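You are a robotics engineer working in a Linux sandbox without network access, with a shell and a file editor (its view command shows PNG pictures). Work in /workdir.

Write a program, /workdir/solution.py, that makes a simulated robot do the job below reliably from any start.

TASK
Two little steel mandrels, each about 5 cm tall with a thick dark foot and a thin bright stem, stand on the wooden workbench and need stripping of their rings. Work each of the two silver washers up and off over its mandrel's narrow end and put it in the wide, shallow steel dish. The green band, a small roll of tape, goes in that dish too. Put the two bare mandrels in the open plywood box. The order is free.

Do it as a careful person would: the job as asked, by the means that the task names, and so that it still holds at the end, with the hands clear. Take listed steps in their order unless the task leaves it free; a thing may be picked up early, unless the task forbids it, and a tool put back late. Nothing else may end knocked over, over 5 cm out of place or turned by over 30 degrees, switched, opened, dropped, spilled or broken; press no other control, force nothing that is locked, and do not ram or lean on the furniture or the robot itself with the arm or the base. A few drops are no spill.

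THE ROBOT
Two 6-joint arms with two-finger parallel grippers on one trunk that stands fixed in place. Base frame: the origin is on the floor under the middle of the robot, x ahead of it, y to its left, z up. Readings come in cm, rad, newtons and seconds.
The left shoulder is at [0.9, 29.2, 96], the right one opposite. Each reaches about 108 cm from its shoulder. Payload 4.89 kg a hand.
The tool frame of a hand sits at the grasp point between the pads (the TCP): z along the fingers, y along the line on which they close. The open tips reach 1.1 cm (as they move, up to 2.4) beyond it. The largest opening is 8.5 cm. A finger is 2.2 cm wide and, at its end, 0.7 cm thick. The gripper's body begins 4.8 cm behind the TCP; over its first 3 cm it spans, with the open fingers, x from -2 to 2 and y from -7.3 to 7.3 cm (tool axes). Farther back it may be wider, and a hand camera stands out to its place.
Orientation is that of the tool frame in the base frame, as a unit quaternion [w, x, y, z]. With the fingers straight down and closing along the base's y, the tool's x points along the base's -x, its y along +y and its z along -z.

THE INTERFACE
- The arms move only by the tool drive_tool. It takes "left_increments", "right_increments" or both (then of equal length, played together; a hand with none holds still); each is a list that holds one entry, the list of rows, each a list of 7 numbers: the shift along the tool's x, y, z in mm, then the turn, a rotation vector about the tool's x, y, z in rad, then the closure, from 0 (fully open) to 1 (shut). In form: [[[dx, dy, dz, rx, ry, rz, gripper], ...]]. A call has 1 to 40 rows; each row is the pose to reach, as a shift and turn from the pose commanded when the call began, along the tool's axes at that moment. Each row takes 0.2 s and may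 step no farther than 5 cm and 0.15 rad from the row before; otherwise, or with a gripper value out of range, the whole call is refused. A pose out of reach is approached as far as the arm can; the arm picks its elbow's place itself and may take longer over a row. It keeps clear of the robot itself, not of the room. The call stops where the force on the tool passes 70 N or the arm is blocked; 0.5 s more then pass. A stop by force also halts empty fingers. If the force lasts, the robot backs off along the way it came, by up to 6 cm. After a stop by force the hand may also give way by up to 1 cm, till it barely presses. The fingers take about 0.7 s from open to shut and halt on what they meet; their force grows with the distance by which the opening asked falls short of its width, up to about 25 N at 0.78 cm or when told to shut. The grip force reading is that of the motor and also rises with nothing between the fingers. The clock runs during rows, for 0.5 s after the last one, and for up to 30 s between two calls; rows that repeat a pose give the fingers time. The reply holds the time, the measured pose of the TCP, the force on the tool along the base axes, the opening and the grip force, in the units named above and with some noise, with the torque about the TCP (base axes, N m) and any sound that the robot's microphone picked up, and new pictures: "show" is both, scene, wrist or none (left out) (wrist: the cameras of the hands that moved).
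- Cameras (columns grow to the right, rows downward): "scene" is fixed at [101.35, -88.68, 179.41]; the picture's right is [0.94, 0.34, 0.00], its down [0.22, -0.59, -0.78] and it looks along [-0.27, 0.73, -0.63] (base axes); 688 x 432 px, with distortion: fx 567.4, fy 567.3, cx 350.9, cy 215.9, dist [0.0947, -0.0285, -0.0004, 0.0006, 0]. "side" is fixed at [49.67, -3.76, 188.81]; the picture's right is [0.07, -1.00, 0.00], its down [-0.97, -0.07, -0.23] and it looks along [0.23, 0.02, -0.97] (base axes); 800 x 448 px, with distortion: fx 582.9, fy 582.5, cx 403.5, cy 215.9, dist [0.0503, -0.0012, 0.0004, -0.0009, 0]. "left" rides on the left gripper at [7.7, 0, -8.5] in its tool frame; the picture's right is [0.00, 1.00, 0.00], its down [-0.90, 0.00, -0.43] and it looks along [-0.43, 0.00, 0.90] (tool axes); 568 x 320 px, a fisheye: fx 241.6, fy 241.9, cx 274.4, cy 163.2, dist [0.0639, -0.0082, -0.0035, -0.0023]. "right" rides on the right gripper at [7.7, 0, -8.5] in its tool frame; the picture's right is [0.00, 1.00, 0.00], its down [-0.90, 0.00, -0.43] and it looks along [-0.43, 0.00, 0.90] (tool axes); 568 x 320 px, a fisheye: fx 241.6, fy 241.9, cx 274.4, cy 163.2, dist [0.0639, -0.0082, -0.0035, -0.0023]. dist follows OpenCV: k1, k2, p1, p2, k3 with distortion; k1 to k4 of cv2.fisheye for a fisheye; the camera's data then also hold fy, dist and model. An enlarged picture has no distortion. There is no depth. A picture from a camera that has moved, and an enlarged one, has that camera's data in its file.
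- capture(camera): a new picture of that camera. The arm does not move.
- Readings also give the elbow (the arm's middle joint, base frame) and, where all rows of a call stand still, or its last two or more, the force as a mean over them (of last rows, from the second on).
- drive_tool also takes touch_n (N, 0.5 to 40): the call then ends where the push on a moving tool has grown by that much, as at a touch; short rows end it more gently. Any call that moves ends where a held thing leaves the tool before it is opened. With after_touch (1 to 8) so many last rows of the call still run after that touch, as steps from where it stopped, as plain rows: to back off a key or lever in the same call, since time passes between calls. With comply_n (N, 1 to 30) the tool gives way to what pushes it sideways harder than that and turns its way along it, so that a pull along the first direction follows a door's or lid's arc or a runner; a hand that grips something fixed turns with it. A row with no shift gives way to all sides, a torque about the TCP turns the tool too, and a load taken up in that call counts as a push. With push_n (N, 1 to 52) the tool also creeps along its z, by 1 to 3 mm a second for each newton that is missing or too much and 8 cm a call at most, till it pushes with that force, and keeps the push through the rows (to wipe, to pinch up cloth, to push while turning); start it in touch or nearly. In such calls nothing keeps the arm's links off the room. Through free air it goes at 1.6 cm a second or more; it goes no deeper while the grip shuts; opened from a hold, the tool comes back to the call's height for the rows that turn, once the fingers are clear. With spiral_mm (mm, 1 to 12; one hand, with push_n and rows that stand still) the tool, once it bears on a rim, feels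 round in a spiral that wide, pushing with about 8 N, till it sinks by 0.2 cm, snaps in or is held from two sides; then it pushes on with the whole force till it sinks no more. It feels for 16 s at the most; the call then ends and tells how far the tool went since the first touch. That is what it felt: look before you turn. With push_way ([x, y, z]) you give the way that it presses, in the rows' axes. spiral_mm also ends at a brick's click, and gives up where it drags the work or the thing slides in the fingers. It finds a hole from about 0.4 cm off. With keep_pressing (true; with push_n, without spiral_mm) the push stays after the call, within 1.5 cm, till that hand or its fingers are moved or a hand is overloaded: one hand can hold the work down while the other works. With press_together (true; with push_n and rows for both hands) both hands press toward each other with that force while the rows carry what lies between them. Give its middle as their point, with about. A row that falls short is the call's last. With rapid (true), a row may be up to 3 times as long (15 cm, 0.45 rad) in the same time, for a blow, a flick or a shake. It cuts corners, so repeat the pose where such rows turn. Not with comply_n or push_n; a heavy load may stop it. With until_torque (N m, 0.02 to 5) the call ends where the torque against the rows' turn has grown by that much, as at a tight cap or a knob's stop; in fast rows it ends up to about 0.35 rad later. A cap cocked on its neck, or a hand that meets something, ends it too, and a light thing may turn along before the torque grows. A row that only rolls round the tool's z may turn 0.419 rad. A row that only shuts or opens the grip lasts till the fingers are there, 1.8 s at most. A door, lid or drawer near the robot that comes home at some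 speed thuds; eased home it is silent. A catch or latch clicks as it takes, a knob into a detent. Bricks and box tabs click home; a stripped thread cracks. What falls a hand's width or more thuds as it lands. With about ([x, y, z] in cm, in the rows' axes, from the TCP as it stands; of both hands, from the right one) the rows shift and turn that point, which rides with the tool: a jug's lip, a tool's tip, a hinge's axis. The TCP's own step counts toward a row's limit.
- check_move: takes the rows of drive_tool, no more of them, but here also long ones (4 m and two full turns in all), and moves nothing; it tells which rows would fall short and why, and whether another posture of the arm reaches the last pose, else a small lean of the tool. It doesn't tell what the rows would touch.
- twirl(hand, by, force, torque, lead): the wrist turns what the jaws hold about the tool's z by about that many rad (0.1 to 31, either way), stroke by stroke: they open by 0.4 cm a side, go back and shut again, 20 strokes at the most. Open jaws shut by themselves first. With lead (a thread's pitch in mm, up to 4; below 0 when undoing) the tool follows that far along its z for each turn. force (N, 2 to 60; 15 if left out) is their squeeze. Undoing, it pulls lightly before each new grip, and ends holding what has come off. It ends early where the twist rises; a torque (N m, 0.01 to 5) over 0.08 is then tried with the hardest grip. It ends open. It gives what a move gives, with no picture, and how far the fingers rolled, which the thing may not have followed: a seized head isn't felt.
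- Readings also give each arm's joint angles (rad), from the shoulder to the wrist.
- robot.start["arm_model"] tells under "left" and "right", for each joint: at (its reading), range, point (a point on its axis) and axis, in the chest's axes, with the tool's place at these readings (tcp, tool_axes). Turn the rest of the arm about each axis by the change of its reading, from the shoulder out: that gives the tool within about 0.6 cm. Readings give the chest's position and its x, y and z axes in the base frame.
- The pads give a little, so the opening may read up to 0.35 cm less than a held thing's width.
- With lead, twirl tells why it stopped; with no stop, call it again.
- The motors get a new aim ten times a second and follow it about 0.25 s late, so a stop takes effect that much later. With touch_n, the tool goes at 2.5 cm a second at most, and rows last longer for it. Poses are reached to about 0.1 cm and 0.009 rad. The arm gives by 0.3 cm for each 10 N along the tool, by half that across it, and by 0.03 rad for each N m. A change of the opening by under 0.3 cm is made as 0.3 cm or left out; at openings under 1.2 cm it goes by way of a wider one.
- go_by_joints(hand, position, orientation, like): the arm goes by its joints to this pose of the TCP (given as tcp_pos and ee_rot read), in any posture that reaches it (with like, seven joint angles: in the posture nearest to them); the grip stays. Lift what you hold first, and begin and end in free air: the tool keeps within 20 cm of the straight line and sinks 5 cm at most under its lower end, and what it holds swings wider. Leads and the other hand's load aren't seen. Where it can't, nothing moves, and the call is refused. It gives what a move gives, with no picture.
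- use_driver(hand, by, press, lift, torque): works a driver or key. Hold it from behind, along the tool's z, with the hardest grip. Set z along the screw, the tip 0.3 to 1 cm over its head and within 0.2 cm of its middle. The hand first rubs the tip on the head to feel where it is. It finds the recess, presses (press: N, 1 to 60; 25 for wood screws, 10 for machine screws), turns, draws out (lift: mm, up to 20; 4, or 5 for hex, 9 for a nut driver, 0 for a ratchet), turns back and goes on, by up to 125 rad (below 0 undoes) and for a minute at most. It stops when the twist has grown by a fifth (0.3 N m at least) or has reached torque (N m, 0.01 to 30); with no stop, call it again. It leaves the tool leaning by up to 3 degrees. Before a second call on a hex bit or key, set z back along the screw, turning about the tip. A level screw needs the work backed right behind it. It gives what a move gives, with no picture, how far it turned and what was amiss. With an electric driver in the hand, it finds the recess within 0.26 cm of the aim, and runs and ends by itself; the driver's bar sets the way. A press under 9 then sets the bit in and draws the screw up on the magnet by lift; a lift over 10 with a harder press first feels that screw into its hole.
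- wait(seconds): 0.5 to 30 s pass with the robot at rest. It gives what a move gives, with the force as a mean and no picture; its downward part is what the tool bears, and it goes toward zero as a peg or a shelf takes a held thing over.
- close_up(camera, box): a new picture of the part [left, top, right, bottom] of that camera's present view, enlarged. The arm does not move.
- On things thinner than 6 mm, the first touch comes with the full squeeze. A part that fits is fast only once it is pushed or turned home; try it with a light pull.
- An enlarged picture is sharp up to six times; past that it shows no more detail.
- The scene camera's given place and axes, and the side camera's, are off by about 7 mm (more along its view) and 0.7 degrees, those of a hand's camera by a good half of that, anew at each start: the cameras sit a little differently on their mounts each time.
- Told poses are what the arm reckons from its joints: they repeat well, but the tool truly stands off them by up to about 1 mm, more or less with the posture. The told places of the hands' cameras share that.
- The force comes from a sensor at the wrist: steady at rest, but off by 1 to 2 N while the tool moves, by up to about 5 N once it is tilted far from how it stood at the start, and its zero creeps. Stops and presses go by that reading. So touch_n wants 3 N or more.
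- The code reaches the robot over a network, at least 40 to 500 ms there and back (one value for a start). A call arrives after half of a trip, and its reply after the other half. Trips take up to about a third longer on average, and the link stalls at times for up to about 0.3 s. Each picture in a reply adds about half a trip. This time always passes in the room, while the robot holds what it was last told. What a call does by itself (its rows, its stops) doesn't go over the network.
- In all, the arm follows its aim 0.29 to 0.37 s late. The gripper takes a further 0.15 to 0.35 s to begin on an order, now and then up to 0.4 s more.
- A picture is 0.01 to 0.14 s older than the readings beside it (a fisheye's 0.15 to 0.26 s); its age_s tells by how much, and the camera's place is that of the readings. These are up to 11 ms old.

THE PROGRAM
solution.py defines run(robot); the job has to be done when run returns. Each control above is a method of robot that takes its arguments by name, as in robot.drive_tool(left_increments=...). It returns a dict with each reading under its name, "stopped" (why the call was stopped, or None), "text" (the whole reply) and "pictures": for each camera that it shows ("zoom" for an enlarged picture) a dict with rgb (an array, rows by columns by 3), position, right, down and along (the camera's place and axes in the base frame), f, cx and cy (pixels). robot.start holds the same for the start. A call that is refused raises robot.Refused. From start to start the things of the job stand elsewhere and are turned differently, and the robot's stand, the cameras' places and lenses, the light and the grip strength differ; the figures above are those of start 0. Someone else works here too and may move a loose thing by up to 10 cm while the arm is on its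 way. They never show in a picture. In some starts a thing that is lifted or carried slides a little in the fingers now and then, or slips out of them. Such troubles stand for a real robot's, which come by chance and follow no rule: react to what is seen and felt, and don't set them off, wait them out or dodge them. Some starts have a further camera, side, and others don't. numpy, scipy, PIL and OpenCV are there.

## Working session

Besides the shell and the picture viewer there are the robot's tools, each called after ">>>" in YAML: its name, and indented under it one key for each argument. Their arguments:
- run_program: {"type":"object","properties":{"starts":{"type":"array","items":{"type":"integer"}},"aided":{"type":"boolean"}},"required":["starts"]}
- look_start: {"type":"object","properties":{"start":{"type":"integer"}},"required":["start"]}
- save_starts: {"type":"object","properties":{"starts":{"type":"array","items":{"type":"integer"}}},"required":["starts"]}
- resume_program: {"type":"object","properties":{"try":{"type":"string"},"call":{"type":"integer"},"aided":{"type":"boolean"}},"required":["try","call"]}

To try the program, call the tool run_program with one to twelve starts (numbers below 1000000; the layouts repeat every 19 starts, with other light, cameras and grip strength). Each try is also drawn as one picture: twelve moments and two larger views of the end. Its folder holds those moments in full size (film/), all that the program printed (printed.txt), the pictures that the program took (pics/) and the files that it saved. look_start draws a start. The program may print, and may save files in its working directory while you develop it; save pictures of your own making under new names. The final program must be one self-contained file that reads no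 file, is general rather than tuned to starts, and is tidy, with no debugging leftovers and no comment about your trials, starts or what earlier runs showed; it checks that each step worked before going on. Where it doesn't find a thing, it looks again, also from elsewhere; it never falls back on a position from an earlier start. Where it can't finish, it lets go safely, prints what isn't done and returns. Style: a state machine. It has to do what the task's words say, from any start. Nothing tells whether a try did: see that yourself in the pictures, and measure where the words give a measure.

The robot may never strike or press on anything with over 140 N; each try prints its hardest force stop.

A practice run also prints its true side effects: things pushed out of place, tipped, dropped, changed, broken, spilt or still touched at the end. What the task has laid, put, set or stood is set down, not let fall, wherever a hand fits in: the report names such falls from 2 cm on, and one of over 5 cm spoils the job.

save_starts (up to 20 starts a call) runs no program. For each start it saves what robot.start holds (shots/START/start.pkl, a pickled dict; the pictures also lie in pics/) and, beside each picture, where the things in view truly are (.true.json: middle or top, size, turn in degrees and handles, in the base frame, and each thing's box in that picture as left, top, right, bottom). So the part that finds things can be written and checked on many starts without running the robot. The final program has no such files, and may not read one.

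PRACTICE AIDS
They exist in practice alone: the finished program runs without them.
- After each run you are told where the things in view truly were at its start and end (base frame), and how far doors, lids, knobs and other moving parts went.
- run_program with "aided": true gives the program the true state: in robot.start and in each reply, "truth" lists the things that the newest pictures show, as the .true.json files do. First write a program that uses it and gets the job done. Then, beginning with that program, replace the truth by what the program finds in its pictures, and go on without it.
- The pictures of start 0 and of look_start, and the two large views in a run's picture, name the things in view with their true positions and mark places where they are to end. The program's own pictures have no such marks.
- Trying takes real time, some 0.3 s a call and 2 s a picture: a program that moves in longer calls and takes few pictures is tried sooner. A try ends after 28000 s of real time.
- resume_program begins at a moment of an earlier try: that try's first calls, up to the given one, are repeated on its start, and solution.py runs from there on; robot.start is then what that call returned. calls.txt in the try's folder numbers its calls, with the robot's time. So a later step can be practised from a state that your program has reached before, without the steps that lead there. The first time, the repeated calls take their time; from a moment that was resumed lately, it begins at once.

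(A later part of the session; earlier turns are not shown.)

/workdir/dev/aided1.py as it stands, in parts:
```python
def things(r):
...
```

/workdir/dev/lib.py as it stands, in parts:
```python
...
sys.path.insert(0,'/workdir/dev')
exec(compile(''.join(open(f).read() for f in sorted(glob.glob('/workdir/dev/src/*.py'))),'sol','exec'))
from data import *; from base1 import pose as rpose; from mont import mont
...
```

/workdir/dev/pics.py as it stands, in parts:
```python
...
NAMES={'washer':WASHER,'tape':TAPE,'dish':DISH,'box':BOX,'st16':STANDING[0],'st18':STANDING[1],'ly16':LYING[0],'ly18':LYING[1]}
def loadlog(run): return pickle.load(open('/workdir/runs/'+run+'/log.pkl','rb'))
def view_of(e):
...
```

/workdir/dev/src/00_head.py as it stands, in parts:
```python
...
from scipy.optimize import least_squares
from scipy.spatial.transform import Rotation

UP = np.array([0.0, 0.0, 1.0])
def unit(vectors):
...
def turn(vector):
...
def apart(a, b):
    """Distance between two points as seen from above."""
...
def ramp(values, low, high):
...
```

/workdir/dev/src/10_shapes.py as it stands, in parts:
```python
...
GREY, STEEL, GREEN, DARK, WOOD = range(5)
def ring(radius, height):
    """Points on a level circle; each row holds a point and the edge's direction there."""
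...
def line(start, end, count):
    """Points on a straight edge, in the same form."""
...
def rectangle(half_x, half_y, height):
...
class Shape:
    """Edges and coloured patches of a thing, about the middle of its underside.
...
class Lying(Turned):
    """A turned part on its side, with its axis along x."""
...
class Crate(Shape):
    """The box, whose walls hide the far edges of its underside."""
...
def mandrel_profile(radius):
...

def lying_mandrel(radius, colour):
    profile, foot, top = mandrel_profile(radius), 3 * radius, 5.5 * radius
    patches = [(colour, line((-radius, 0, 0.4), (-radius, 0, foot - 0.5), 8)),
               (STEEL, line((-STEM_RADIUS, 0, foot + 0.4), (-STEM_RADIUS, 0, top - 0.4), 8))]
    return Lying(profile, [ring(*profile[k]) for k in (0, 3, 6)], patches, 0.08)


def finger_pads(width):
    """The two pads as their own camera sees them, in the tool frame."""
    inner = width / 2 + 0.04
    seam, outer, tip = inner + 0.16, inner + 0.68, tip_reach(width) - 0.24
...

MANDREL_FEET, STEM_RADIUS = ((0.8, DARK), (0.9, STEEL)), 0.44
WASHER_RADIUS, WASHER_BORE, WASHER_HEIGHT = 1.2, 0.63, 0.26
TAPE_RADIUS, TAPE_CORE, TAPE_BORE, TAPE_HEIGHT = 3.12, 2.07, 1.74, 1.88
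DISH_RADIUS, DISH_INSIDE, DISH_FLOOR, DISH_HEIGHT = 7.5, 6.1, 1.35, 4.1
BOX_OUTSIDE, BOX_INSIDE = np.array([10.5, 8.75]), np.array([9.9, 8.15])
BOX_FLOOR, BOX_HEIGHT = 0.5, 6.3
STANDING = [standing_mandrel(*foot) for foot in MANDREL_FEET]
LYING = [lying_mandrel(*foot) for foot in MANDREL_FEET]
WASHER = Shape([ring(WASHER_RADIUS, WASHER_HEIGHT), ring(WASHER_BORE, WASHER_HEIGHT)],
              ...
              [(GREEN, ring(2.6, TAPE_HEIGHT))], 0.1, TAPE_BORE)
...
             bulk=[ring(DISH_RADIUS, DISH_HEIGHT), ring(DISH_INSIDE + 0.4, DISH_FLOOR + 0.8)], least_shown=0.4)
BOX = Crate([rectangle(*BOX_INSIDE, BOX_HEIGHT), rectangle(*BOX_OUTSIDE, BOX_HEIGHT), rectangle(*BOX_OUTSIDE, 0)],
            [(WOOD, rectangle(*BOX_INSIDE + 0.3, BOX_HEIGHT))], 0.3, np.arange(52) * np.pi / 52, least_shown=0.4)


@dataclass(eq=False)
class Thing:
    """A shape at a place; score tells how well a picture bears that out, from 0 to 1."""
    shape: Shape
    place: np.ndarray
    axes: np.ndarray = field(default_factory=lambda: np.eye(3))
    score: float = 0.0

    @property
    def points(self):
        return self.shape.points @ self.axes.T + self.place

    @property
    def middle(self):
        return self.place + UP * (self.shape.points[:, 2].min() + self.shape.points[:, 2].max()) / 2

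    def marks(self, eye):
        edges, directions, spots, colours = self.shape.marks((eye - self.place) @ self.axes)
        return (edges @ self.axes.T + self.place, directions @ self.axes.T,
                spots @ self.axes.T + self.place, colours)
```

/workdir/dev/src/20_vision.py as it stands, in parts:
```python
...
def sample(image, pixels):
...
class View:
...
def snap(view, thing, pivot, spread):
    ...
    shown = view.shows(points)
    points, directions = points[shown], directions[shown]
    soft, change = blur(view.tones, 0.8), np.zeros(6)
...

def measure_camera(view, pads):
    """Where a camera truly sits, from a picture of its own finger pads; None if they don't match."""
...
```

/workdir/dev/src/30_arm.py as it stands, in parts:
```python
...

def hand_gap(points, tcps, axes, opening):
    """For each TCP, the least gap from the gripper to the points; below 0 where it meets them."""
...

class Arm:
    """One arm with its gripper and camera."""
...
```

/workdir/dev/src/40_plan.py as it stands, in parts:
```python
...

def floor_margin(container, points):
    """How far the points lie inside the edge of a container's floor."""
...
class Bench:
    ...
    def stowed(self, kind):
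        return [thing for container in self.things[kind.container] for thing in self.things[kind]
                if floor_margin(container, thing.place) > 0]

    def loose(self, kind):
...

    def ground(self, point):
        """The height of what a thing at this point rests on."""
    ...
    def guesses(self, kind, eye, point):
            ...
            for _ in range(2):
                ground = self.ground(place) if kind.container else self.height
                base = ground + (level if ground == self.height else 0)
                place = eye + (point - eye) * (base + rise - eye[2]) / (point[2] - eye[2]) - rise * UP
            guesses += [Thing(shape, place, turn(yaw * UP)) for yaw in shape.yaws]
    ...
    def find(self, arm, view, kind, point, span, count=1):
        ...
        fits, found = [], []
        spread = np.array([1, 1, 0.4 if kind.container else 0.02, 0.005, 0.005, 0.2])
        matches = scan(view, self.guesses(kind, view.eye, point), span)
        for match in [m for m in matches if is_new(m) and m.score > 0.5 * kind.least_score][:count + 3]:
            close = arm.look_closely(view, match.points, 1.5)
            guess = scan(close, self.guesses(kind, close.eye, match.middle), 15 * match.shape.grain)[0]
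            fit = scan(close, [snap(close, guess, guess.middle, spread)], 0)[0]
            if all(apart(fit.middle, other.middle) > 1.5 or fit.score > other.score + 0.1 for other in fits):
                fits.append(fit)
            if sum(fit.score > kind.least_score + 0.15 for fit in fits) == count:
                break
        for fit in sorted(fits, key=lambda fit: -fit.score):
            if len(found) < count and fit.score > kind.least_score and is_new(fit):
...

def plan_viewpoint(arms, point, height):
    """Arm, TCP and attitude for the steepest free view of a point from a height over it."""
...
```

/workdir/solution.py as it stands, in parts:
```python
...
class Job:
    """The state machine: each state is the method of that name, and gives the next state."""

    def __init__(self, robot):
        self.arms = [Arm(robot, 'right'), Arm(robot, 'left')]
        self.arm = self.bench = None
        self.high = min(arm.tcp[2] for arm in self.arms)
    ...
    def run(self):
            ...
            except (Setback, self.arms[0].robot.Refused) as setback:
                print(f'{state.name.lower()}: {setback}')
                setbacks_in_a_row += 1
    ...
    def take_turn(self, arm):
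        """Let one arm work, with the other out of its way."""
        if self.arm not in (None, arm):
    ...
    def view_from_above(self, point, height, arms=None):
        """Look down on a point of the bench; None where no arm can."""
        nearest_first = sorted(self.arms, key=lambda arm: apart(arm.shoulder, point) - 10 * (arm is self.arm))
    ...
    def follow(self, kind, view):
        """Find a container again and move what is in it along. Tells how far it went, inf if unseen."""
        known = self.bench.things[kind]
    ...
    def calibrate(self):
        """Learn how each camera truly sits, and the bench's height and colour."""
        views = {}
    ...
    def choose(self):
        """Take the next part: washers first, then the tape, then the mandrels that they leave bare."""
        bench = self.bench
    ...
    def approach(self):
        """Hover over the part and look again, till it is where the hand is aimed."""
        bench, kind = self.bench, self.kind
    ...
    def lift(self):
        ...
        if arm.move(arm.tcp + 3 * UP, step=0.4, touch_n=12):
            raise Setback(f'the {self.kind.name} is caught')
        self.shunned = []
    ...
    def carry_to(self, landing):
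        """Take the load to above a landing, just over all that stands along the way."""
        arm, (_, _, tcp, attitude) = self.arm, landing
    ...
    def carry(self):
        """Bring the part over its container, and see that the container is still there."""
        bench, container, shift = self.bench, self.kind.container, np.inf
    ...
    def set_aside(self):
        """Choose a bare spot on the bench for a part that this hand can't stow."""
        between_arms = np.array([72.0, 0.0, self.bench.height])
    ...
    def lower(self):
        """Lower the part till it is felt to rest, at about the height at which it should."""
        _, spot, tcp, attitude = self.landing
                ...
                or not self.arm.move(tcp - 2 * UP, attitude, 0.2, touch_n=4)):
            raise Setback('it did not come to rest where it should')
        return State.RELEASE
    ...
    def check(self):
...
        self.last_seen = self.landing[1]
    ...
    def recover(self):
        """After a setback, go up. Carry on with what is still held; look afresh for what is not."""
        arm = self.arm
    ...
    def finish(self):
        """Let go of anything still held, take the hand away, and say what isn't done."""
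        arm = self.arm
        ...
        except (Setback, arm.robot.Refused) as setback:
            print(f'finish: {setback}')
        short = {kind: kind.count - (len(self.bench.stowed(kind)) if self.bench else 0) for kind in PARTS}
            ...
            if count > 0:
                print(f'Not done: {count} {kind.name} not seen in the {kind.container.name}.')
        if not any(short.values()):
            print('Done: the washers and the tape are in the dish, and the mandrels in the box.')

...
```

View /workdir/view/a.png

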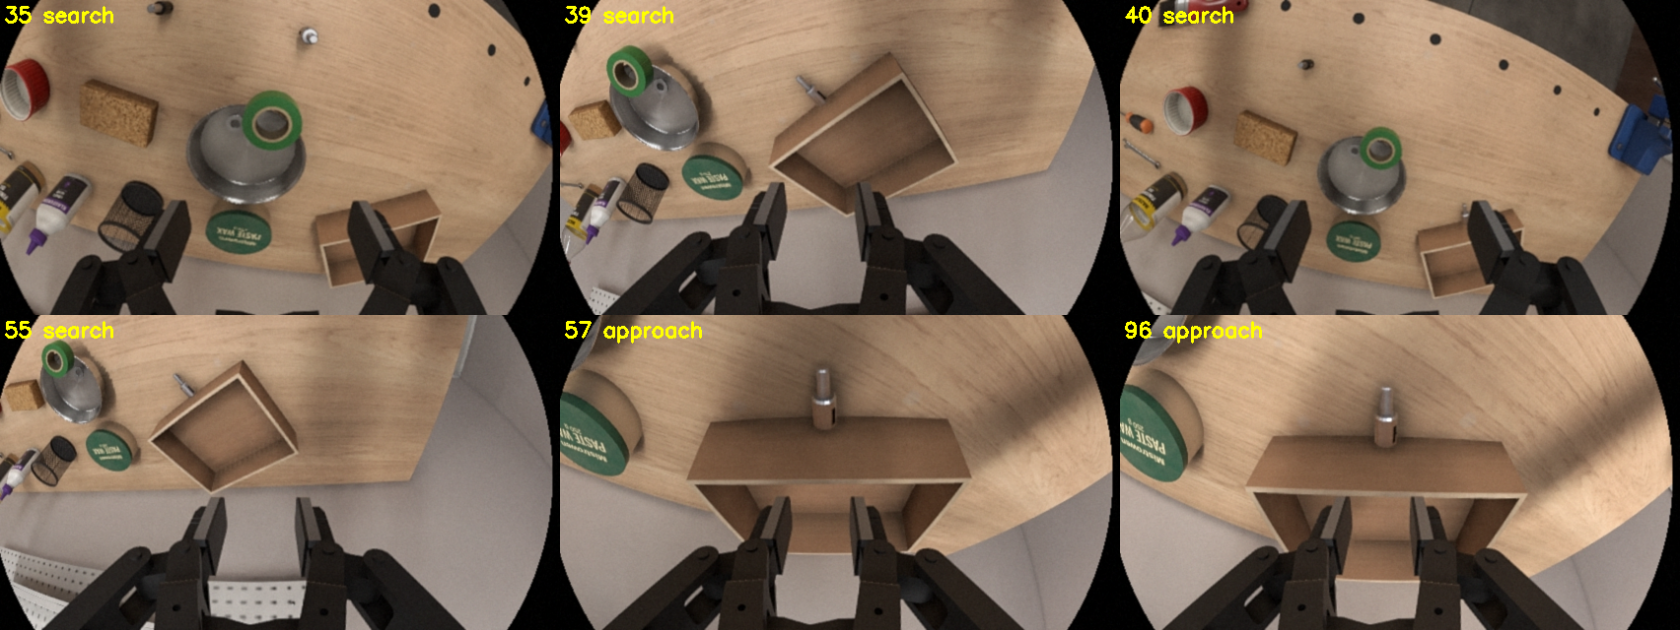

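```bash
cd /workdir/dev && python - <<'E'
def sub(f,a,b):
    s=open('src/'+f).read(); assert s.count(a)==1,(f,a,s.count(a)); open('src/'+f,'w').write(s.replace(a,b))
def between(f,a,b,new):
    s=open('src/'+f).read(); i=s.index(a); j=s.index(b,i) if b else len(s); open('src/'+f,'w').write(s[:i]+new+s[j:])
between('10_shapes.py','def lying_mandrel','def finger_pads','''def lying_mandrel(radius, colour):
    """A bright foot is polished and mirrors what is round it, so only a dark one has a patch."""
    profile, foot, top = mandrel_profile(radius), 3 * radius, 5.5 * radius
    patches = [(STEEL, line((-STEM_RADIUS, 0, foot + 0.4), (-STEM_RADIUS, 0, top - 0.4), 8))]
    if colour == DARK:
        patches.append((DARK, line((-radius, 0, 0.4), (-radius, 0, foot - 0.5), 8)))
    return Lying(profile, [ring(*profile[k]) for k in (0, 3, 6)], patches, 0.08)


''')
between('10_shapes.py','DISH = Shape(','@dataclass(eq=False)','''DISH = Shape([ring(DISH_RADIUS, DISH_HEIGHT)], [(GREY, ring(r, DISH_HEIGHT)) for r in (4.5, 6.5)], 0.25,
             bulk=[ring(DISH_RADIUS, DISH_HEIGHT), ring(6.5, 2.15), ring(DISH_INSIDE, 0.6)], least_shown=0.4)
BOX = Crate([rectangle(*BOX_INSIDE, BOX_HEIGHT), rectangle(*BOX_OUTSIDE, BOX_HEIGHT), rectangle(*BOX_OUTSIDE, 0)],
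            [(WOOD, rectangle(*BOX_INSIDE + 0.3, BOX_HEIGHT))], 0.3, np.arange(52) * np.pi / 52,
            [rectangle(*size, z) for size in (BOX_INSIDE, BOX_OUTSIDE) for z in (0, BOX_HEIGHT / 2, BOX_HEIGHT)], 0.4)


''')
between('20_vision.py','    points, directions = points[shown], directions[shown]','def measure_camera','''    if not shown.any():
        return thing
    points, directions = points[shown], directions[shown]
    soft, change = blur(view.tones, 0.8), np.zeros(6)
    grain = thing.shape.grain * view.picture['f'] / np.linalg.norm(thing.middle - view.eye)

    def moved(change, points):
        shift, twist = np.split(change * spread, 2)
        return (points - pivot) @ turn(twist).T + pivot + shift

    for reach in np.maximum(grain * np.array([1.5, 0.8, 0.5]), 2):
        here = view.project(moved(change, points))
        normals = unit(view.project(moved(change, points + 0.01 * directions)) - here) @ [[0, 1], [-1, 0]]
        offsets = np.arange(-reach, reach + 0.1, 0.25)
        across = here[:, None] + offsets[:, None] * normals[:, None]
        contrast = np.linalg.norm(sample(soft, across + normals[:, None] / 2)
                                  - sample(soft, across - normals[:, None] / 2), axis=2)
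        best = np.arange(len(here)), np.argmax(contrast * np.exp(-0.5 * (offsets / reach) ** 2), 1)
        goals, weights = across[best], ramp(contrast[best], 0, 0.05)

        def misses(change):
            return np.r_[weights * ((view.project(moved(change, points)) - goals) * normals).sum(1), change / 2]

        change = least_squares(misses, change, loss='cauchy', f_scale=reach / 5, max_nfev=12).x
    return replace(thing, place=moved(change, thing.place), axes=turn((change * spread)[3:]) @ thing.axes)


''')
between('30_arm.py','def hand_gap','class Arm','''def hand_gaps(things, tcps, axes, opening):
    """For each thing and each TCP, the least gap to the gripper; below 0 where they meet."""
    tip, half, tcps = tip_reach(opening), opening / 2, np.atleast_2d(tcps) @ axes
    blocks = [((0, 0, tip - 1), (PAD_HALF_WIDTH, half + 0.75, 1)),
              ((0, 0, tip - 2.75), (1.4, half + 2, 0.75)),
              ((0, 0, tip - 5.5), (2, half + 3.2, 2)),
              ((0, 0, -6.3), (2, 7.3, 1.5)),
              ((0, 0, -12), (4.2, 7.3, 4.2)),
              (CAMERA_MOUNT, (2.2, 2.5, 2.2))]
    gaps = np.zeros((len(things), len(tcps)))
    for k, thing in enumerate(things):
        local = (thing.points @ axes).T[:, None, :] - tcps.T[:, :, None]
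        gaps[k] = np.min([(abs(local - np.reshape(middle, (3, 1, 1))) - np.reshape(size, (3, 1, 1))).max(0).min(1)
                          for middle, size in blocks], axis=0)
    return gaps


''')
between('40_plan.py','@dataclass(eq=False)\nclass Kind','def floor_margin','''@dataclass(eq=False)
class Kind:
    """A sort of thing, and the heights over the bench at which it may rest, give or take play.

    Parts have a container, and in it slots: (away from the arm, to its left).
    """
    name: str
    count: int
    shapes: list
    least_score: float = 0.45
    levels: tuple = (0.0,)
    play: float = 0.0
    container: 'Kind' = None
    slots: tuple = ()


DISHES = Kind('steel dish', 1, [DISH])
BOXES = Kind('plywood box', 1, [BOX], least_score=0.6)
WASHERS = Kind('washer', 2, [WASHER], levels=(0.0, TAPE_HEIGHT, 2.55), play=0.4,
               container=DISHES, slots=((-3.3, -2.3), (-3.3, 2.3)))
TAPES = Kind('roll of tape', 1, [TAPE], levels=(0.0, DISH_HEIGHT), container=DISHES, slots=((1.6, 0),))
MANDRELS = Kind('mandrel', 2, STANDING + LYING, container=BOXES, slots=((-1.5, 2.5), (-1.5, -2.5)))
PARTS = (WASHERS, TAPES, MANDRELS)


''')
sub('40_plan.py','''                if floor_margin(container, thing.place) > 0]
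''','''                if floor_margin(container, thing.place) > 0 and thing.place[2] < floor_height(container) + 2.3]
''')
sub('40_plan.py','''    def ground(self, point):''','''    def missing(self, kind):
        return max(0, kind.count - len(self.things[kind]))

    def threaded(self, thing):
        """The rings round a standing mandrel, or the mandrel in a ring."""
        def is_round(ring, mandrel):
            bore = {WASHER: WASHER_BORE + 0.3, TAPE: TAPE_BORE}.get(ring.shape, 0)
            return mandrel.shape in STANDING and apart(ring.place, mandrel.place) < bore

        return [other for other in self.others(thing) if is_round(thing, other) or is_round(other, thing)]

    def ground(self, point):''')
sub('40_plan.py','''                ground = self.ground(place) if kind.container else self.height
                base = ground + (level if ground == self.height else 0)
''','''                base = max(self.height + level, self.ground(place)) if kind.container else self.height
''')
sub('40_plan.py','np.array([1, 1, 0.4 if kind.container else 0.02, 0.005, 0.005, 0.2])','np.array([1, 1, kind.play, 0, 0, 0.2])')
between('40_plan.py','@dataclass\nclass Grip','def plan_viewpoint','''@dataclass
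class Grip:
    """A way to hold a shape.

    point goes between the pads, and the fingertips go down to the height low, both in the shape's
    frame. sway is how far the thing may lean when set down. yaw, if any, ties the hand to the shape.
    """
    width: float
    point: tuple
    low: float
    sway: float
    yaw: float = None
    cost: float = 0.0

    @property
    def highest(self):
        """How high over the bench the fingertips have to go with this grip."""
        return max(HOVER, BOX_HEIGHT + CLEARANCE + self.low)


def lying_grips(radius):
    """By the foot, by the stem, and from end to end."""
    return [Grip(2 * radius, (-radius, 0, radius), 0.15, 0.6, yaw=0.0),
            Grip(2 * STEM_RADIUS, (radius / 4 + 1.5, 0, radius), 0.15, 0.2, yaw=0.0, cost=0.8),
            Grip(5.5 * radius, (0, 0, radius), 0.15, 0.6, yaw=np.pi / 2, cost=1.5)]


GRIPS = {WASHER: [Grip(2 * WASHER_RADIUS, (0, 0, WASHER_HEIGHT / 2), -0.4, 0.6)],
         TAPE: [Grip(2 * TAPE_RADIUS, (0, 0, 1.2), 0.4, 0.2)],
         **{shape: [Grip(2 * STEM_RADIUS, (0, 0, 3 * radius + 1.1), 3 * radius + 0.35, 0.0)]
            for shape, (radius, _) in zip(STANDING, MANDREL_FEET)},
         **{shape: lying_grips(radius) for shape, (radius, _) in zip(LYING, MANDREL_FEET)}}


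@dataclass
class Hold:
    """A hand on a thing."""
    arm: Arm
    thing: Thing
    grip: Grip
    attitude: tuple

    def __post_init__(self):
        grip, tilt = self.grip, self.attitude[1]
        toward_low_corner = tilt * PAD_HALF_WIDTH
        dip = (PAD_HALF_WIDTH - toward_low_corner) * np.sin(tilt)
        depth = (grip.point[2] - grip.low - dip) / np.cos(tilt)
        self.axes, self.opening = hand_axes(*self.attitude), grip.width + OPEN_BY
        self.tcp = (self.thing.place + self.thing.axes @ grip.point
                    + self.axes @ [-toward_low_corner, 0, depth - tip_reach(grip.width)])

    def load(self, axes):
        """The held thing's points and the fingertips' low corner, from the TCP, with other axes."""
        points = (self.thing.points - self.tcp) @ self.axes @ axes.T
        return points, axes @ [PAD_HALF_WIDTH, 0, tip_reach(self.grip.width)]

    def raised(self, tcp, axes, height):
        """The TCP over tcp that has the fingertips at a height."""
        return tcp * [1, 1, 0] + UP * (height - self.load(axes)[1][2])

    def backed_off(self, height):
        """The TCP back along the fingers' line that has the fingertips at a height."""
        rise = self.raised(self.tcp, self.axes, height)[2] - self.tcp[2]
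        return self.tcp + self.axes[:, 2] * rise / self.axes[2, 2]

    def is_like(self, other):
        return apart(self.tcp, other.tcp) < 1.5 and abs(np.sin(self.attitude[0] - other.attitude[0])) < 0.6


def crowding(gaps, wanted):
    """The cost of gaps that are smaller than wanted."""
    return np.maximum(0, wanted - gaps) + 5 * np.maximum(0, 0.2 - gaps)


def plan_set_down(bench, hold, spots, wish):
    """The best of the spots for a held thing, as (cost, spot, TCP, attitude); None if out of reach."""
    arm, plans = hold.arm, []
    obstacles = [other for other in bench.others(hold.thing) if apart(other.place, wish) < 35]
    tilts = [tilt for tilt in TILTS if abs(tilt - hold.attitude[1]) <= hold.grip.sway]
    for tilt, swing in product(tilts if len(spots) else (), (0, -0.6, 0.6, -1.2, 1.2)):
        attitude = arm.heading(wish) + swing, tilt
        axes = hand_axes(*attitude)
        points, corner = hold.load(axes)
        middle = (points.min(0) + points.max(0)) / 2
        tcps = spots - [*middle[:2], min(points[:, 2].min(), corner[2])]
        within = arm.reaches(hold.raised(tcps, axes, bench.height + hold.grip.highest), axes)
        if not within.any():
            continue
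        places, tcps = spots[within], tcps[within]
        radius = np.linalg.norm((points - middle)[:, :2], axis=1).max()
        costs = (0.5 * np.linalg.norm((places - wish)[:, :2], axis=1) + 0.2 * abs(swing) + abs(tilt - hold.attitude[1])
                 + crowding(hand_gaps(obstacles, tcps, axes, hold.opening), 0.7).sum(0))
        for other in obstacles:
            costs += crowding(cdist(places[:, :2], other.points[:, :2]).min(1) - radius, 0.8)
        best = costs.argmin()
        plans.append((costs[best], places[best], tcps[best], attitude))
    return min(plans, key=lambda plan: plan[0], default=None)


def plan_stowing(bench, kind, hold, shunned=()):
    """Where in its container to set a held thing down, away from the shunned spots."""
    container = bench.things[kind.container][0]
    slot = kind.slots[len(bench.stowed(kind)) % kind.count]
    wish = container.place + turn(hold.arm.heading(container.place) * UP) @ [*slot, 0]
    steps = np.arange(-8, 9) * (0.7 if container.shape is DISH else 1.2)
    spots = np.array([(wish[0] + x, wish[1] + y, floor_height(container)) for x, y in product(steps, steps)])
    spots = [spot for spot in spots[floor_margin(container, spots) > hold.grip.width / 2 + 0.5]
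             if all(apart(spot, other) > 2 for other in shunned)]
    return plan_set_down(bench, hold, np.array(spots), wish)


def plan_hold(bench, arms, kind, thing, failures, least_gap):
    """The best hold that leaves least_gap round the hand, by an arm that can stow the thing if one can."""
    threaded = bench.threaded(thing)
    if any(other.shape is WASHER for other in threaded):
        return None
    obstacles = [other for other in bench.others(thing) if apart(other.place, thing.place) < 30
                 and not (other.shape in STANDING and other in threaded)]
    plans = []
    for arm, grip, tilt in product(arms, GRIPS[thing.shape], TILTS):
        heading, swings, options = arm.heading(thing.place), np.arange(-1.5, 1.6, 0.25), []
        if grip.yaw is not None:
            swings = np.arctan2(thing.axes[1, 0], thing.axes[0, 0]) + grip.yaw - heading + np.pi * np.arange(-2, 3)
        for swing in swings[abs(swings) < 1.8]:
            hold = Hold(arm, thing, grip, (heading + swing, tilt))
            gaps = hand_gaps(obstacles, hold.tcp, hold.axes, hold.opening)
            top = hold.raised(hold.tcp, hold.axes, bench.height + grip.highest)
            if (gaps > least_gap).all() and arm.reaches(top, hold.axes):
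                options.append((grip.cost + 2 * tilt + 0.2 * abs(swing) + crowding(gaps, 1.2).sum()
                                + sum(map(hold.is_like, failures)), hold))
        if options:
            cost, hold = min(options, key=lambda option: option[0])
            stowing = plan_stowing(bench, kind, hold)
            plans.append((cost + (min(stowing[0], 6) if stowing else 8), hold))
    return min(plans, key=lambda plan: plan[0], default=(None, None))[1]


''')
sub('00_head.py','from scipy.spatial.transform','from scipy.spatial.distance import cdist\nfrom scipy.spatial.transform')
E
cat > src/50_job.py <<'E'
# ---------------------------------------------------------------- the job

LOOKOUTS = ((75, -10), (92, -6), (78, 22), (100, 24), (75, -30))
ROUNDS, TRIES_PER_PART, MOST_STEPS = 3, 4, 400
RETREAT = 13


class State(Enum):
    CALIBRATE = auto()
    CHOOSE = auto()
    SEARCH = auto()
    APPROACH = auto()
    GRASP = auto()
    LIFT = auto()
    CARRY = auto()
    SET_ASIDE = auto()
    LOWER = auto()
    RELEASE = auto()
    CHECK = auto()
    RECOVER = auto()
    INSPECT = auto()
    FINISH = auto()


class Job:
    """The state machine: each state is the method of that name, and gives the next state.

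    The parts are taken in rounds, so that one which is hemmed in or unseen gets another turn once
    the others are out of its way.
    """

    def __init__(self, robot):
        self.arms = [Arm(robot, 'right'), Arm(robot, 'left')]
        self.arm = self.bench = None
        self.high = min(arm.tcp[2] for arm in self.arms)
        self.kind = self.hold = self.landing = self.last_seen = None
        self.failures, self.shunned = [], []
        self.round, self.tries = 0, {}
        self.begin_round()

    def run(self):
        state, setbacks_in_a_row = State.CALIBRATE, 0
        for _ in range(MOST_STEPS):
            if state is State.FINISH:
                break
            try:
                state, setbacks_in_a_row = getattr(self, state.name.lower())(), 0
            except (Setback, self.arms[0].robot.Refused) as setback:
                print(f'{state.name.lower()}: {setback}')
                setbacks_in_a_row += 1
                state = State.RECOVER if self.bench and setbacks_in_a_row < 4 else State.FINISH
        self.finish()

    def begin_round(self):
        self.round += 1
        self.tries = {kind: 1 + TRIES_PER_PART * kind.count for kind in PARTS}

    def left_to_do(self):
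        """How many parts of each kind are not known to be in their container."""
        counts = {kind: kind.count - (len(self.bench.stowed(kind)) if self.bench else 0) for kind in PARTS}
        return {kind: count for kind, count in counts.items() if count > 0}

    def take_turn(self, arm):
        """Let one arm work, with the other out of its way."""
        if self.arm not in (None, arm):
            self.park(self.arm)
        self.arm = arm

    def park(self, arm):
        arm.move([52, 40 * arm.sign, self.high], (0, 0))

    def view_from_above(self, point, height, arms=None):
        """Look down on a point of the bench; None where no arm can."""
        nearest_first = sorted(self.arms, key=lambda arm: apart(arm.shoulder, point) - 10 * (arm is self.arm))
        viewpoint = plan_viewpoint(arms or nearest_first, np.r_[point[:2], self.bench.height], height)
        if viewpoint is None:
            return None
        self.take_turn(viewpoint[0])
        self.arm.move(*viewpoint[1:])
        return self.arm.look()

    def find(self, view, kind, point, span, count=1):
        return self.bench.find(self.arm, view, kind, point, span, count)

    def follow(self, kind, view):
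        """Find a container again and move what is in it along. Tells how far it went, inf if unseen."""
        known = self.bench.things[kind]
        old = known.pop()
        if not (view and self.find(view, kind, old.middle, 14)):
            known.append(old)
            return np.inf
        stayed = scan(view, [old], 0.8)[0]
        if stayed.score > known[0].score - 0.1 and apart(known[0].place, old.place) > 1:
            known[0] = stayed
        shift = apart(known[0].place, old.place)
        for thing in self.bench.others(known[0]):
            if shift > 1 and floor_margin(old, thing.place) > 0:
                thing.place = thing.place + (known[0].place - old.place) * [1, 1, 0]
        return shift

    def plan_hold(self, thing):
        """Plan a hold with room round it; in the last round, also one that may brush something."""
        least_gap = 0 if self.round < ROUNDS else -np.inf
        self.hold = plan_hold(self.bench, self.arms, self.kind, thing, self.failures, least_gap)
        return self.hold

    def hover(self):
        self.arm.opening = self.hold.opening
        self.arm.move(self.hold.backed_off(self.bench.height + HOVER), self.hold.attitude)

    def carry_to(self, landing):
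        """Take the load to above a landing, just over all that stands along the way."""
        arm, (_, _, tcp, attitude) = self.arm, landing
        way = np.linspace(arm.tcp, tcp, 20)[:, :2]
        tops = [thing.points[:, 2].max() for thing in self.bench.others(None)
                if cdist(way, thing.points[:, :2]).min() < 7]
        clear = max([self.bench.height + DISH_HEIGHT, *tops]) + CLEARANCE
        loads = [np.vstack(self.hold.load(axes)) for axes in (arm.axes, hand_axes(*attitude))]
        height = clear - np.vstack(loads)[:, 2].min()
        if arm.tcp[2] < height - 0.2:
            arm.move([*arm.tcp[:2], height], step=0.8)
        arm.move([*tcp[:2], height], attitude, 2.0)
        self.landing = landing

    def retreat(self):
        self.arm.move([*self.arm.tcp[:2], max(self.arm.tcp[2], self.bench.height + RETREAT)], step=0.8)

    def calibrate(self):
        """Learn how each camera truly sits, and the bench's height and colour."""
        views = {}
        for arm in reversed(self.arms):
            self.take_turn(arm)
            arm.set_fingers(3.8)
            for x in (66, 72, 60):
                arm.move([x, 14 * arm.sign, self.high], (0, 0))
                pads = Thing(finger_pads(arm.width), arm.tcp, arm.axes)
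                camera = measure_camera(arm.look_closely(arm.look(), pads.points, 1.3), pads)
                if camera:
                    arm.camera = camera
                    break
            views[arm] = arm.look()
        middle = np.array([72.0, 0.0, 0.0])
        middle[2] = bench_height(views.values(), middle)
        for arm, view in views.items():
            arm.camera.wood = bench_tones(view, middle)
        self.bench, self.high = Bench(middle[2]), middle[2] + 30
        return State.CHOOSE

    def choose(self):
        """Take the next part: washers first, then the tape, then the mandrels that they leave bare."""
        def rank(thing):
            failed = sum(apart(hold.thing.place, thing.place) < 1.5 for hold in self.failures)
            return failed, apart(thing.place, bench.things[kind.container][0].place)

        bench = self.bench
        for kind in self.left_to_do():
            if self.tries[kind] > 0:
                self.kind = kind
                self.tries[kind] -= 1
                if bench.things[kind.container] and any(map(self.plan_hold, sorted(bench.loose(kind), key=rank))):
                    return State.APPROACH
                if bench.missing(kind) or bench.missing(kind.container):
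                    return State.SEARCH
                self.tries[kind] = 0
        return State.INSPECT

    def search(self):
        """Look for what is missing: where it was last seen, then from one lookout after another."""
        bench, wanted = self.bench, (self.kind.container, self.kind)
        sights = [(point, 38, 28) for point in LOOKOUTS]
        if self.last_seen is not None:
            sights.insert(0, (self.last_seen, 28, 15))
        self.last_seen = None
        for point, height, span in sights:
            view = self.view_from_above(point, height)
            for kind in (DISHES, BOXES, *PARTS[:max(2, 1 + PARTS.index(self.kind))]):
                if view and bench.missing(kind):
                    self.find(view, kind, np.r_[point[:2], bench.height + 2], span, bench.missing(kind))
            if not any(map(bench.missing, wanted)):
                return State.CHOOSE
        self.tries[self.kind] = min(self.tries[self.kind], len(bench.loose(self.kind)))
        return State.CHOOSE

    def approach(self):
        """Hover over the part and look again, till it is where the hand is aimed."""
        bench, aimed = self.bench, self.hold.thing
        self.take_turn(self.hold.arm)
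        self.hover()
        bench.forget(aimed)
        found = self.find(self.arm.look(), self.kind, aimed.middle, 3)
        if not found:
            raise Setback(f'the {self.kind.name} is not where it was seen')
        if (apart(found[0].middle, aimed.middle) < 1.5 and found[0] in bench.loose(self.kind)
                and self.plan_hold(found[0]) and self.hold.arm is self.arm):
            return State.GRASP
        return State.CHOOSE

    def grasp(self):
        """Come round the part along the fingers' line, feeling for anything in the way, and close."""
        arm, hold, grip, back = self.arm, self.hold, self.hold.grip, -self.hold.axes[:, 2]
        self.hover()
        self.bench.forget(hold.thing)
        if (arm.move(hold.tcp + 0.8 * back, hold.attitude, 0.5, touch_n=5)
                or arm.move(hold.tcp, hold.attitude, 0.15, touch_n=4)):
            arm.move(arm.tcp + (tip_reach(grip.width) - tip_reach(hold.opening)) * back)
        if arm.tcp[2] - hold.tcp[2] < grip.point[2] - grip.low + 0.35:
            arm.set_fingers(grip.width - 1)
            if abs(arm.width - grip.width) < 0.6:
                arm.held_width = arm.width
                return State.LIFT
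            arm.set_fingers(hold.opening)
        self.hover()
        raise Setback(f'the fingers did not get hold of the {self.kind.name}')

    def lift(self):
        """Take the part slowly away; a ring goes straight up, centred over the mandrel in it."""
        arm, bench, thing = self.arm, self.bench, self.hold.thing
        if self.kind is WASHERS and thing.place[2] > bench.ground(thing.place) + 1.5 and not bench.threaded(thing):
            bench.things[MANDRELS].append(Thing(STANDING[1], np.r_[thing.place[:2], bench.height]))
        threaded = bench.threaded(thing)
        if self.kind is TAPES and threaded:
            arm.move(arm.tcp + 0.4 * UP, step=0.2)
            arm.move(arm.tcp + (threaded[0].place - thing.place) * [1, 1, 0], step=0.2)
        way = UP if threaded or thing.shape in STANDING else -arm.axes[:, 2]
        if arm.move(arm.tcp + 3 * way, step=0.4, touch_n=12):
            arm.set_fingers(self.hold.opening)
            raise Setback(f'the {self.kind.name} is caught')
        self.shunned = []
        return State.CARRY

    def carry(self):
        """Bring the part over its container, and see that the container is still there."""
        bench, container, shift = self.bench, self.kind.container, np.inf
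        for _ in range(3):
            landing = plan_stowing(bench, self.kind, self.hold, self.shunned)
            if landing is None:
                break
            self.carry_to(landing)
            if shift < 1 or self.follow(container, self.arm.look()) < 1:
                self.carry_to(plan_stowing(bench, self.kind, self.hold, self.shunned) or landing)
                return State.LOWER
            shift = self.follow(container, self.view_from_above(bench.things[container][0].place, 32, [self.arm]))
            if shift == np.inf:
                bench.things[container].clear()
                break
        return State.SET_ASIDE

    def set_aside(self):
        """Choose a bare spot on the bench for a part that this hand can't stow."""
        between_arms = np.array([72.0, 0.0, self.bench.height])
        self.retreat()
        view = self.view_from_above(between_arms, 30, [self.arm])
        spots = [spot for spot in self.bench.bare_spots(view, between_arms)
                 if all(apart(spot, other) > 2 for other in self.shunned)]
        landing = plan_set_down(self.bench, self.hold, np.array(spots), between_arms)
        if landing is None:
            return State.FINISH
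        self.carry_to(landing)
        return State.LOWER

    def lower(self):
        """Lower the part till it is felt to rest, at about the height at which it should."""
        _, spot, tcp, attitude = self.landing
        self.shunned.append(spot)
        if (self.arm.move(tcp + 1.6 * UP, attitude, 0.5, touch_n=5)
                or not self.arm.move(tcp - 2 * UP, attitude, 0.2, touch_n=4)):
            raise Setback('it did not come to rest where it should')
        return State.RELEASE

    def release(self):
        arm = self.arm
        arm.set_fingers(self.hold.opening)
        arm.move(self.hold.raised(arm.tcp, arm.axes, self.bench.height + self.hold.grip.highest), step=0.8)
        return State.CHECK

    def check(self):
        """See the part lie where it was put; if it doesn't, search for it."""
        spot = self.landing[1]
        if self.find(self.arm.look(), self.kind, spot + UP, 4):
            return State.CHOOSE
        self.last_seen = spot
        return State.SEARCH

    def recover(self):
        """After a setback, go up. Carry on with what is still held; look afresh for what is not."""
        self.retreat()
        if self.arm.held_width:
            can_stow = len(self.shunned) < 3 and self.bench.things[self.kind.container]
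            return State.CARRY if can_stow else State.SET_ASIDE
        if self.hold:
            self.failures.append(self.hold)
            self.last_seen, self.hold = self.arm.tcp, None
            return State.SEARCH
        return State.CHOOSE

    def inspect(self):
        """Count once more what lies in each container, and begin another round if something doesn't."""
        bench = self.bench
        for container in (BOXES, DISHES):
            view = bench.things[container] and self.view_from_above(bench.things[container][0].place, 26)
            if view and self.follow(container, view) < np.inf:
                for kind in PARTS:
                    if kind.container is container:
                        bench.things[kind] = bench.loose(kind) + list(filter(bench.covered, bench.stowed(kind)))
                        self.find(view, kind, bench.things[container][0].middle, 9, bench.missing(kind))
        if not self.left_to_do() or self.round == ROUNDS:
            return State.FINISH
        self.begin_round()
        return State.CHOOSE

    def finish(self):
        """Let go of anything still held, take the hand away, and say what isn't done."""
        arm = self.arm
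        try:
            if arm.held_width:
                arm.move([*arm.tcp[:2], self.bench.height], step=0.3, touch_n=4)
                arm.set_fingers(self.hold.opening)
            if self.bench:
                self.retreat()
            self.park(arm)
        except (Setback, arm.robot.Refused) as setback:
            print(f'finish: {setback}')
        for kind, count in self.left_to_do().items():
            print(f'Not done: {count} {kind.name} not seen in the {kind.container.name}.')
        if not self.left_to_do():
            print('Done: the washers and the tape are in the dish, and the mandrels in the box.')


def run(robot):
    Job(robot).run()
E
python - <<'E'
def sub(f,a,b):
    s=open('/workdir/dev/src/'+f).read(); assert s.count(a)==1,(f,a,s.count(a)); open('/workdir/dev/src/'+f,'w').write(s.replace(a,b))
sub('40_plan.py','''    def ground(self, point):''','''    def covered(self, thing):
        """Whether the tape lies on a thing and hides it."""
        return thing.shape is WASHER and any(apart(thing.place, tape.place) < TAPE_RADIUS + WASHER_RADIUS / 2
                                             for tape in self.things[TAPES])

    def ground(self, point):''')
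sub('40_plan.py','''        for match in [m for m in matches if is_new(m) and m.score > 0.5 * kind.least_score][:count + 3]:
''','''        for match in [m for m in matches if is_new(m) and m.score > 0.5 * kind.least_score][:count + 3]:
            if sum(fit.score > kind.least_score + 0.15 for fit in fits) >= count:
                break
''')
sub('40_plan.py','''            if sum(fit.score > kind.least_score + 0.15 for fit in fits) == count:
                break
''','')
E
cat > t11.py <<'E'
from pics import *
# re-run every logged find offline, using the logged zooms where one fits
import glob
def label(t,truth):
    key={WASHER:'washer',TAPE:'tape',DISH:'parts dish',BOX:'box'}.get(t.shape,'dowel')
    c=[(apart(x['centre'],t.middle),x) for x in truth or [] if key in x['name'] and 'centre' in x]
    if not c or min(d for d,_ in c)>1.5: return None
    return min(c,key=lambda x:x[0])[1]
KN={k.name:k for k in (DISHES,BOXES,*PARTS)}; SN={v:k for k,v in NAMES.items()}
out=[]
for run in sorted(glob.glob('/workdir/runs/'+sys.argv[1]))[int(sys.argv[2])::2]:
    L=loadlog(run.split('/')[-1]); z=None; dish=box=None; seen=set()
    for n,e in enumerate(L):
        for f in e.get('finds',[]): z=f[4]
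        for k,p,a,s in e['things']:
            if k=='dish' and s>.6: dish=Thing(DISH,np.r_[p[:2],z],a)
            if k=='box' and s>.75: box=Thing(BOX,np.r_[p[:2],z],a)
            if k not in sys.argv[3].split(','): continue
            v=view_of(e); key=(k,tuple(p[:2].round()),tuple(v.eye.round()))
            if key in seen: continue
            seen.add(key)
            b=Bench(z); b.things[DISHES]=[dish]*bool(dish); b.things[BOXES]=[box]*bool(box)
            kind=next(K for K in KN.values() if NAMES[k] in K.shapes); m=Thing(NAMES[k],p,a)
            g=scan(v,b.guesses(kind,v.eye,m.middle),15*m.shape.grain)[0]
            fit=scan(v,[snap(v,g,g.middle,np.array([1,1,kind.play,0,0,.2]))],0)[0]; x=label(fit,e['truth'])
            print(run[-11:],n,e['state'],SN[fit.shape],'old %.2f guess %.2f new %.2f'%(s,g.score,fit.score),fit.middle.round(1),('TRUE',x['name'][:2],x['tilt'],(fit.middle-x['centre']).round(2)) if x else 'FALSE')
E
for i in 0 1; do python t11.py '009*' $i st16,st18,ly16,ly18 > /tmp/o$i.txt & done; wait; cat /tmp/o0.txt /tmp/o1.txt > /tmp/o.txt; grep -c . /tmp/o.txt; grep FALSE /tmp/o.txt | sort -k10 -n -r | head -12; grep TRUE /tmp/o.txt | sort -k10 -n | head -50
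```

```text
261
/009_start5 156 approach ly18 old 0.47 guess 0.54 new 0.50 [91.6 -3.9 89.1] FALSE
/009_start5 154 approach ly18 old 0.45 guess 0.54 new 0.50 [91.1 -2.6 89.1] FALSE
/009_start5 210 approach ly18 old 0.36 guess 0.48 new 0.49 [91.3 -2.1 89.1] FALSE
/009_start5 102 approach ly18 old 0.49 guess 0.52 new 0.49 [91.6 -3.9 89.1] FALSE
/009_start5 209 approach ly18 old 0.48 guess 0.53 new 0.48 [91.6 -3.7 89.1] FALSE
/009_start5 101 approach ly18 old 0.46 guess 0.53 new 0.48 [91.6 -3.9 89.1] FALSE
/009_start5 127 search ly18 old 0.48 guess 0.48 new 0.47 [91.4 -4.2 89.1] FALSE
/009_start6 68 search ly18 old 0.27 guess 0.36 new 0.45 [91.1 -6.  89.1] FALSE
/009_start5 95 search ly18 old 0.46 guess 0.47 new 0.45 [91.2 -2.4 89.1] FALSE
/009_start5 71 search ly18 old 0.45 guess 0.46 new 0.45 [90.9 -3.1 89.1] FALSE
/009_start5 232 search ly18 old 0.44 guess 0.46 new 0.45 [90.9 -3.  89.1] FALSE
/009_start5 155 approach ly18 old 0.49 guess 0.51 new 0.45 [91.6 -3.7 89.1] FALSE
/009_start6 147 approach st16 old 0.42 guess 0.44 new 0.37 [ 71.9 -18.8  90.5] ('TRUE', '16', 0, array([-0.13,  0.19,  0.28]))
/009_start5 242 approach st18 old 0.44 guess 0.46 new 0.42 [ 71.6 -18.7  90.7] ('TRUE', '16', 0, array([-0.39,  0.3 ,  0.52]))
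/009_start5 56 search st16 old 0.43 guess 0.56 new 0.42 [ 71.9 -19.1  90.4] ('TRUE', '16', 0, array([-0.09, -0.12,  0.24]))
/009_start6 116 approach st18 old 0.45 guess 0.46 new 0.42 [ 71.6 -18.6  90.8] ('TRUE', '16', 0, array([-0.45,  0.41,  0.55]))
/009_start6 104 approach st18 old 0.41 guess 0.45 new 0.43 [ 71.6 -18.6  90.8] ('TRUE', '16', 0, array([-0.43,  0.4 ,  0.55]))
/009_start5 112 search st16 old 0.40 guess 0.58 new 0.44 [ 71.9 -19.1  90.4] ('TRUE', '16', 0, array([-0.09, -0.15,  0.24]))
/009_start5 244 search st16 old 0.48 guess 0.60 new 0.45 [ 71.9 -19.1  90.4] ('TRUE', '16', 0, array([-0.1 , -0.11,  0.24]))
/009_start6 83 approach st18 old 0.41 guess 0.44 new 0.45 [ 71.6 -18.6  90.8] ('TRUE', '16', 0, array([-0.43,  0.39,  0.55]))
/009_start6 90 approach st18 old 0.34 guess 0.46 new 0.45 [ 71.6 -18.6  90.8] ('TRUE', '16', 0, array([-0.43,  0.39,  0.55]))
/009_start6 99 search st16 old 0.57 guess 0.60 new 0.46 [ 71.8 -19.   90.5] ('TRUE', '16', 0, array([-0.17, -0.04,  0.28]))
/009_start8 198 approach ly18 old 0.34 guess 0.50 new 0.46 [92.1 10.4 88.8] ('TRUE', '18', 90, array([-0.03,  0.08, -0.07]))
/009_start6 55 search st16 old 0.43 guess 0.52 new 0.48 [ 71.8 -19.   90.5] ('TRUE', '16', 0, array([-0.18, -0.04,  0.28]))
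/009_start6 85 search st16 old 0.45 guess 0.59 new 0.48 [ 71.8 -19.   90.5] ('TRUE', '16', 0, array([-0.16, -0.03,  0.28]))
/009_start5 54 search ly18 old 0.59 guess 0.53 new 0.51 [82.6 20.1 89.6] ('TRUE', '18', 90, array([-0.3 ,  0.04,  0.16]))
/009_start6 53 search ly18 old 0.56 guess 0.52 new 0.52 [79.1 22.8 89.6] ('TRUE', '18', 90, array([-0.16,  0.07,  0.2 ]))
/009_start8 259 approach ly18 old 0.23 guess 0.50 new 0.52 [91.9 10.3 88.8] ('TRUE', '18', 90, array([-0.2 , -0.04, -0.07]))
/009_start5 298 inspect ly18 old 0.52 guess 0.53 new 0.53 [82.5 20.1 89.6] ('TRUE', '18', 90, array([-0.36, -0.03,  0.16]))
/009_start6 175 inspect ly18 old 0.61 guess 0.54 new 0.53 [79.1 22.8 89.6] ('TRUE', '18', 90, array([-0.19,  0.05,  0.2 ]))
/009_start5 237 search st18 old 0.56 guess 0.56 new 0.56 [ 71.8 -19.3  90.7] ('TRUE', '16', 0, array([-0.23, -0.28,  0.52]))
/009_start2 53 inspect st18 old 0.61 guess 0.61 new 0.57 [75.1 32.5 91.2] ('TRUE', '18', 0, array([-0.16, -0.03,  0.21]))
/009_start3 110 search ly18 old 0.61 guess 0.54 new 0.58 [87.3 11.5 88.9] ('TRUE', '18', 90, array([-0.17,  0.19,  0.05]))
/009_start2 41 search st18 old 0.61 guess 0.60 new 0.59 [75.1 32.5 91.2] ('TRUE', '18', 0, array([-0.17,  0.  ,  0.21]))
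/009_start6 130 search st18 old 0.43 guess 0.58 new 0.59 [ 71.7 -19.1  90.8] ('TRUE', '16', 0, array([-0.28, -0.06,  0.55]))
/009_start8 138 approach ly18 old 0.35 guess 0.61 new 0.60 [92.  10.3 88.8] ('TRUE', '18', 90, array([-0.07,  0.02, -0.07]))
/009_start3 108 approach st18 old 0.61 guess 0.63 new 0.63 [76.9  2.1 90.6] ('TRUE', '18', 0, array([0.02, 0.16, 0.1 ]))
/009_start3 133 approach ly18 old 0.61 guess 0.55 new 0.63 [87.4 11.5 88.9] ('TRUE', '18', 90, array([-0.06,  0.24,  0.05]))
/009_start8 239 approach ly18 old 0.32 guess 0.63 new 0.63 [91.9 10.3 88.8] ('TRUE', '18', 90, array([-0.21, -0.03, -0.07]))
/009_start8 97 approach ly18 old 0.35 guess 0.63 new 0.63 [91.9 10.3 88.8] ('TRUE', '18', 90, array([-0.2 , -0.01, -0.07]))
/009_start1 40 inspect ly18 old 0.64 guess 0.55 new 0.64 [78.9 18.6 89.6] ('TRUE', '18', 90, array([-0.14,  0.04,  0.23]))
/009_start2 50 check ly16 old 0.63 guess 0.63 new 0.64 [75.1 28.1 89.5] ('TRUE', '16', 90, array([-0.02,  0.3 ,  0.16]))
/009_start2 52 inspect ly16 old 0.67 guess 0.64 new 0.64 [75.  27.9 89.5] ('TRUE', '16', 90, array([-0.11,  0.11,  0.16]))
/009_start8 38 approach st18 old 0.65 guess 0.65 new 0.64 [71.9 -8.1 90.5] ('TRUE', '18', 0, array([ 0.03,  0.04, -0.01]))
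/009_start9 34 search ly18 old 0.74 guess 0.61 new 0.65 [83.8 16.6 89.5] ('TRUE', '18', 90, array([-0.19,  0.1 ,  0.12]))
/009_start0 28 approach st18 old 0.68 guess 0.72 new 0.66 [71.7 -3.  90.9] ('TRUE', '18', 0, array([-0.18,  0.09,  0.4 ]))
/009_start1 32 search ly18 old 0.64 guess 0.61 new 0.66 [78.9 18.7 89.6] ('TRUE', '18', 90, array([-0.09,  0.08,  0.23]))
/009_start2 47 approach ly16 old 0.65 guess 0.65 new 0.66 [ 70.3 -11.4  89. ] ('TRUE', '16', 90, array([-0.1 , -0.22,  0.16]))
/009_start2 39 approach st18 old 0.63 guess 0.65 new 0.67 [71.8  2.  90.7] ('TRUE', '18', 0, array([-0.11,  0.1 ,  0.21]))
/009_start0 38 inspect st18 old 0.65 guess 0.72 new 0.69 [81.3 11.4 91.4] ('TRUE', '18', 0, array([-0.27,  0.01,  0.4 ]))
/009_start3 135 search ly18 old 0.68 guess 0.67 new 0.70 [85.6 13.9 88.9] ('TRUE', '18', 90, array([-0.18,  0.15,  0.05]))
/009_start8 140 search ly18 old 0.40 guess 0.69 new 0.70 [91.8 10.4 88.8] ('TRUE', '18', 90, array([-0.29,  0.14, -0.07]))
/009_start9 32 approach st18 old 0.72 guess 0.72 new 0.70 [71.7 -8.1 90.7] ('TRUE', '18', 0, array([-0.08, -0.05,  0.18]))
/009_start1 29 approach st18 old 0.69 guess 0.70 new 0.71 [71.9 -8.  90.8] ('TRUE', '18', 0, array([-0.01, -0.02,  0.29]))
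/009_start3 166 inspect ly18 old 0.70 guess 0.73 new 0.71 [90.  31.9 89.4] ('TRUE', '18', 90, array([-0.27,  0.08,  0.05]))
/009_start6 51 approach st18 old 0.68 guess 0.67 new 0.71 [71.8 -2.9 90.8] ('TRUE', '18', 0, array([-0.08,  0.07,  0.25]))
/009_start8 56 search ly18 old 0.64 guess 0.69 new 0.71 [91.7 10.4 88.8] ('TRUE', '18', 90, array([-0.41,  0.12, -0.07]))
/009_start2 45 search ly16 old 0.74 guess 0.73 new 0.73 [ 70.2 -11.2  89. ] ('TRUE', '16', 90, array([-0.23, -0.03,  0.16]))
/009_start5 52 approach ly18 old 0.74 guess 0.73 new 0.74 [72.4 -2.5 89.1] ('TRUE', '18', 90, array([-0.17,  0.14,  0.16]))
/009_start9 36 approach st16 old 0.79 guess 0.79 new 0.77 [ 71.8 -24.   90.4] ('TRUE', '16', 0, array([-0.16,  0.02,  0.21]))
/009_start0 32 approach st16 old 0.81 guess 0.81 new 0.78 [ 71.7 -18.9  90.6] ('TRUE', '16', 0, array([-0.28,  0.08,  0.43]))
/009_start3 155 approach ly18 old 0.78 guess 0.68 new 0.78 [85.8 13.9 88.9] ('TRUE', '18', 90, array([-0.05,  0.15,  0.05]))
```

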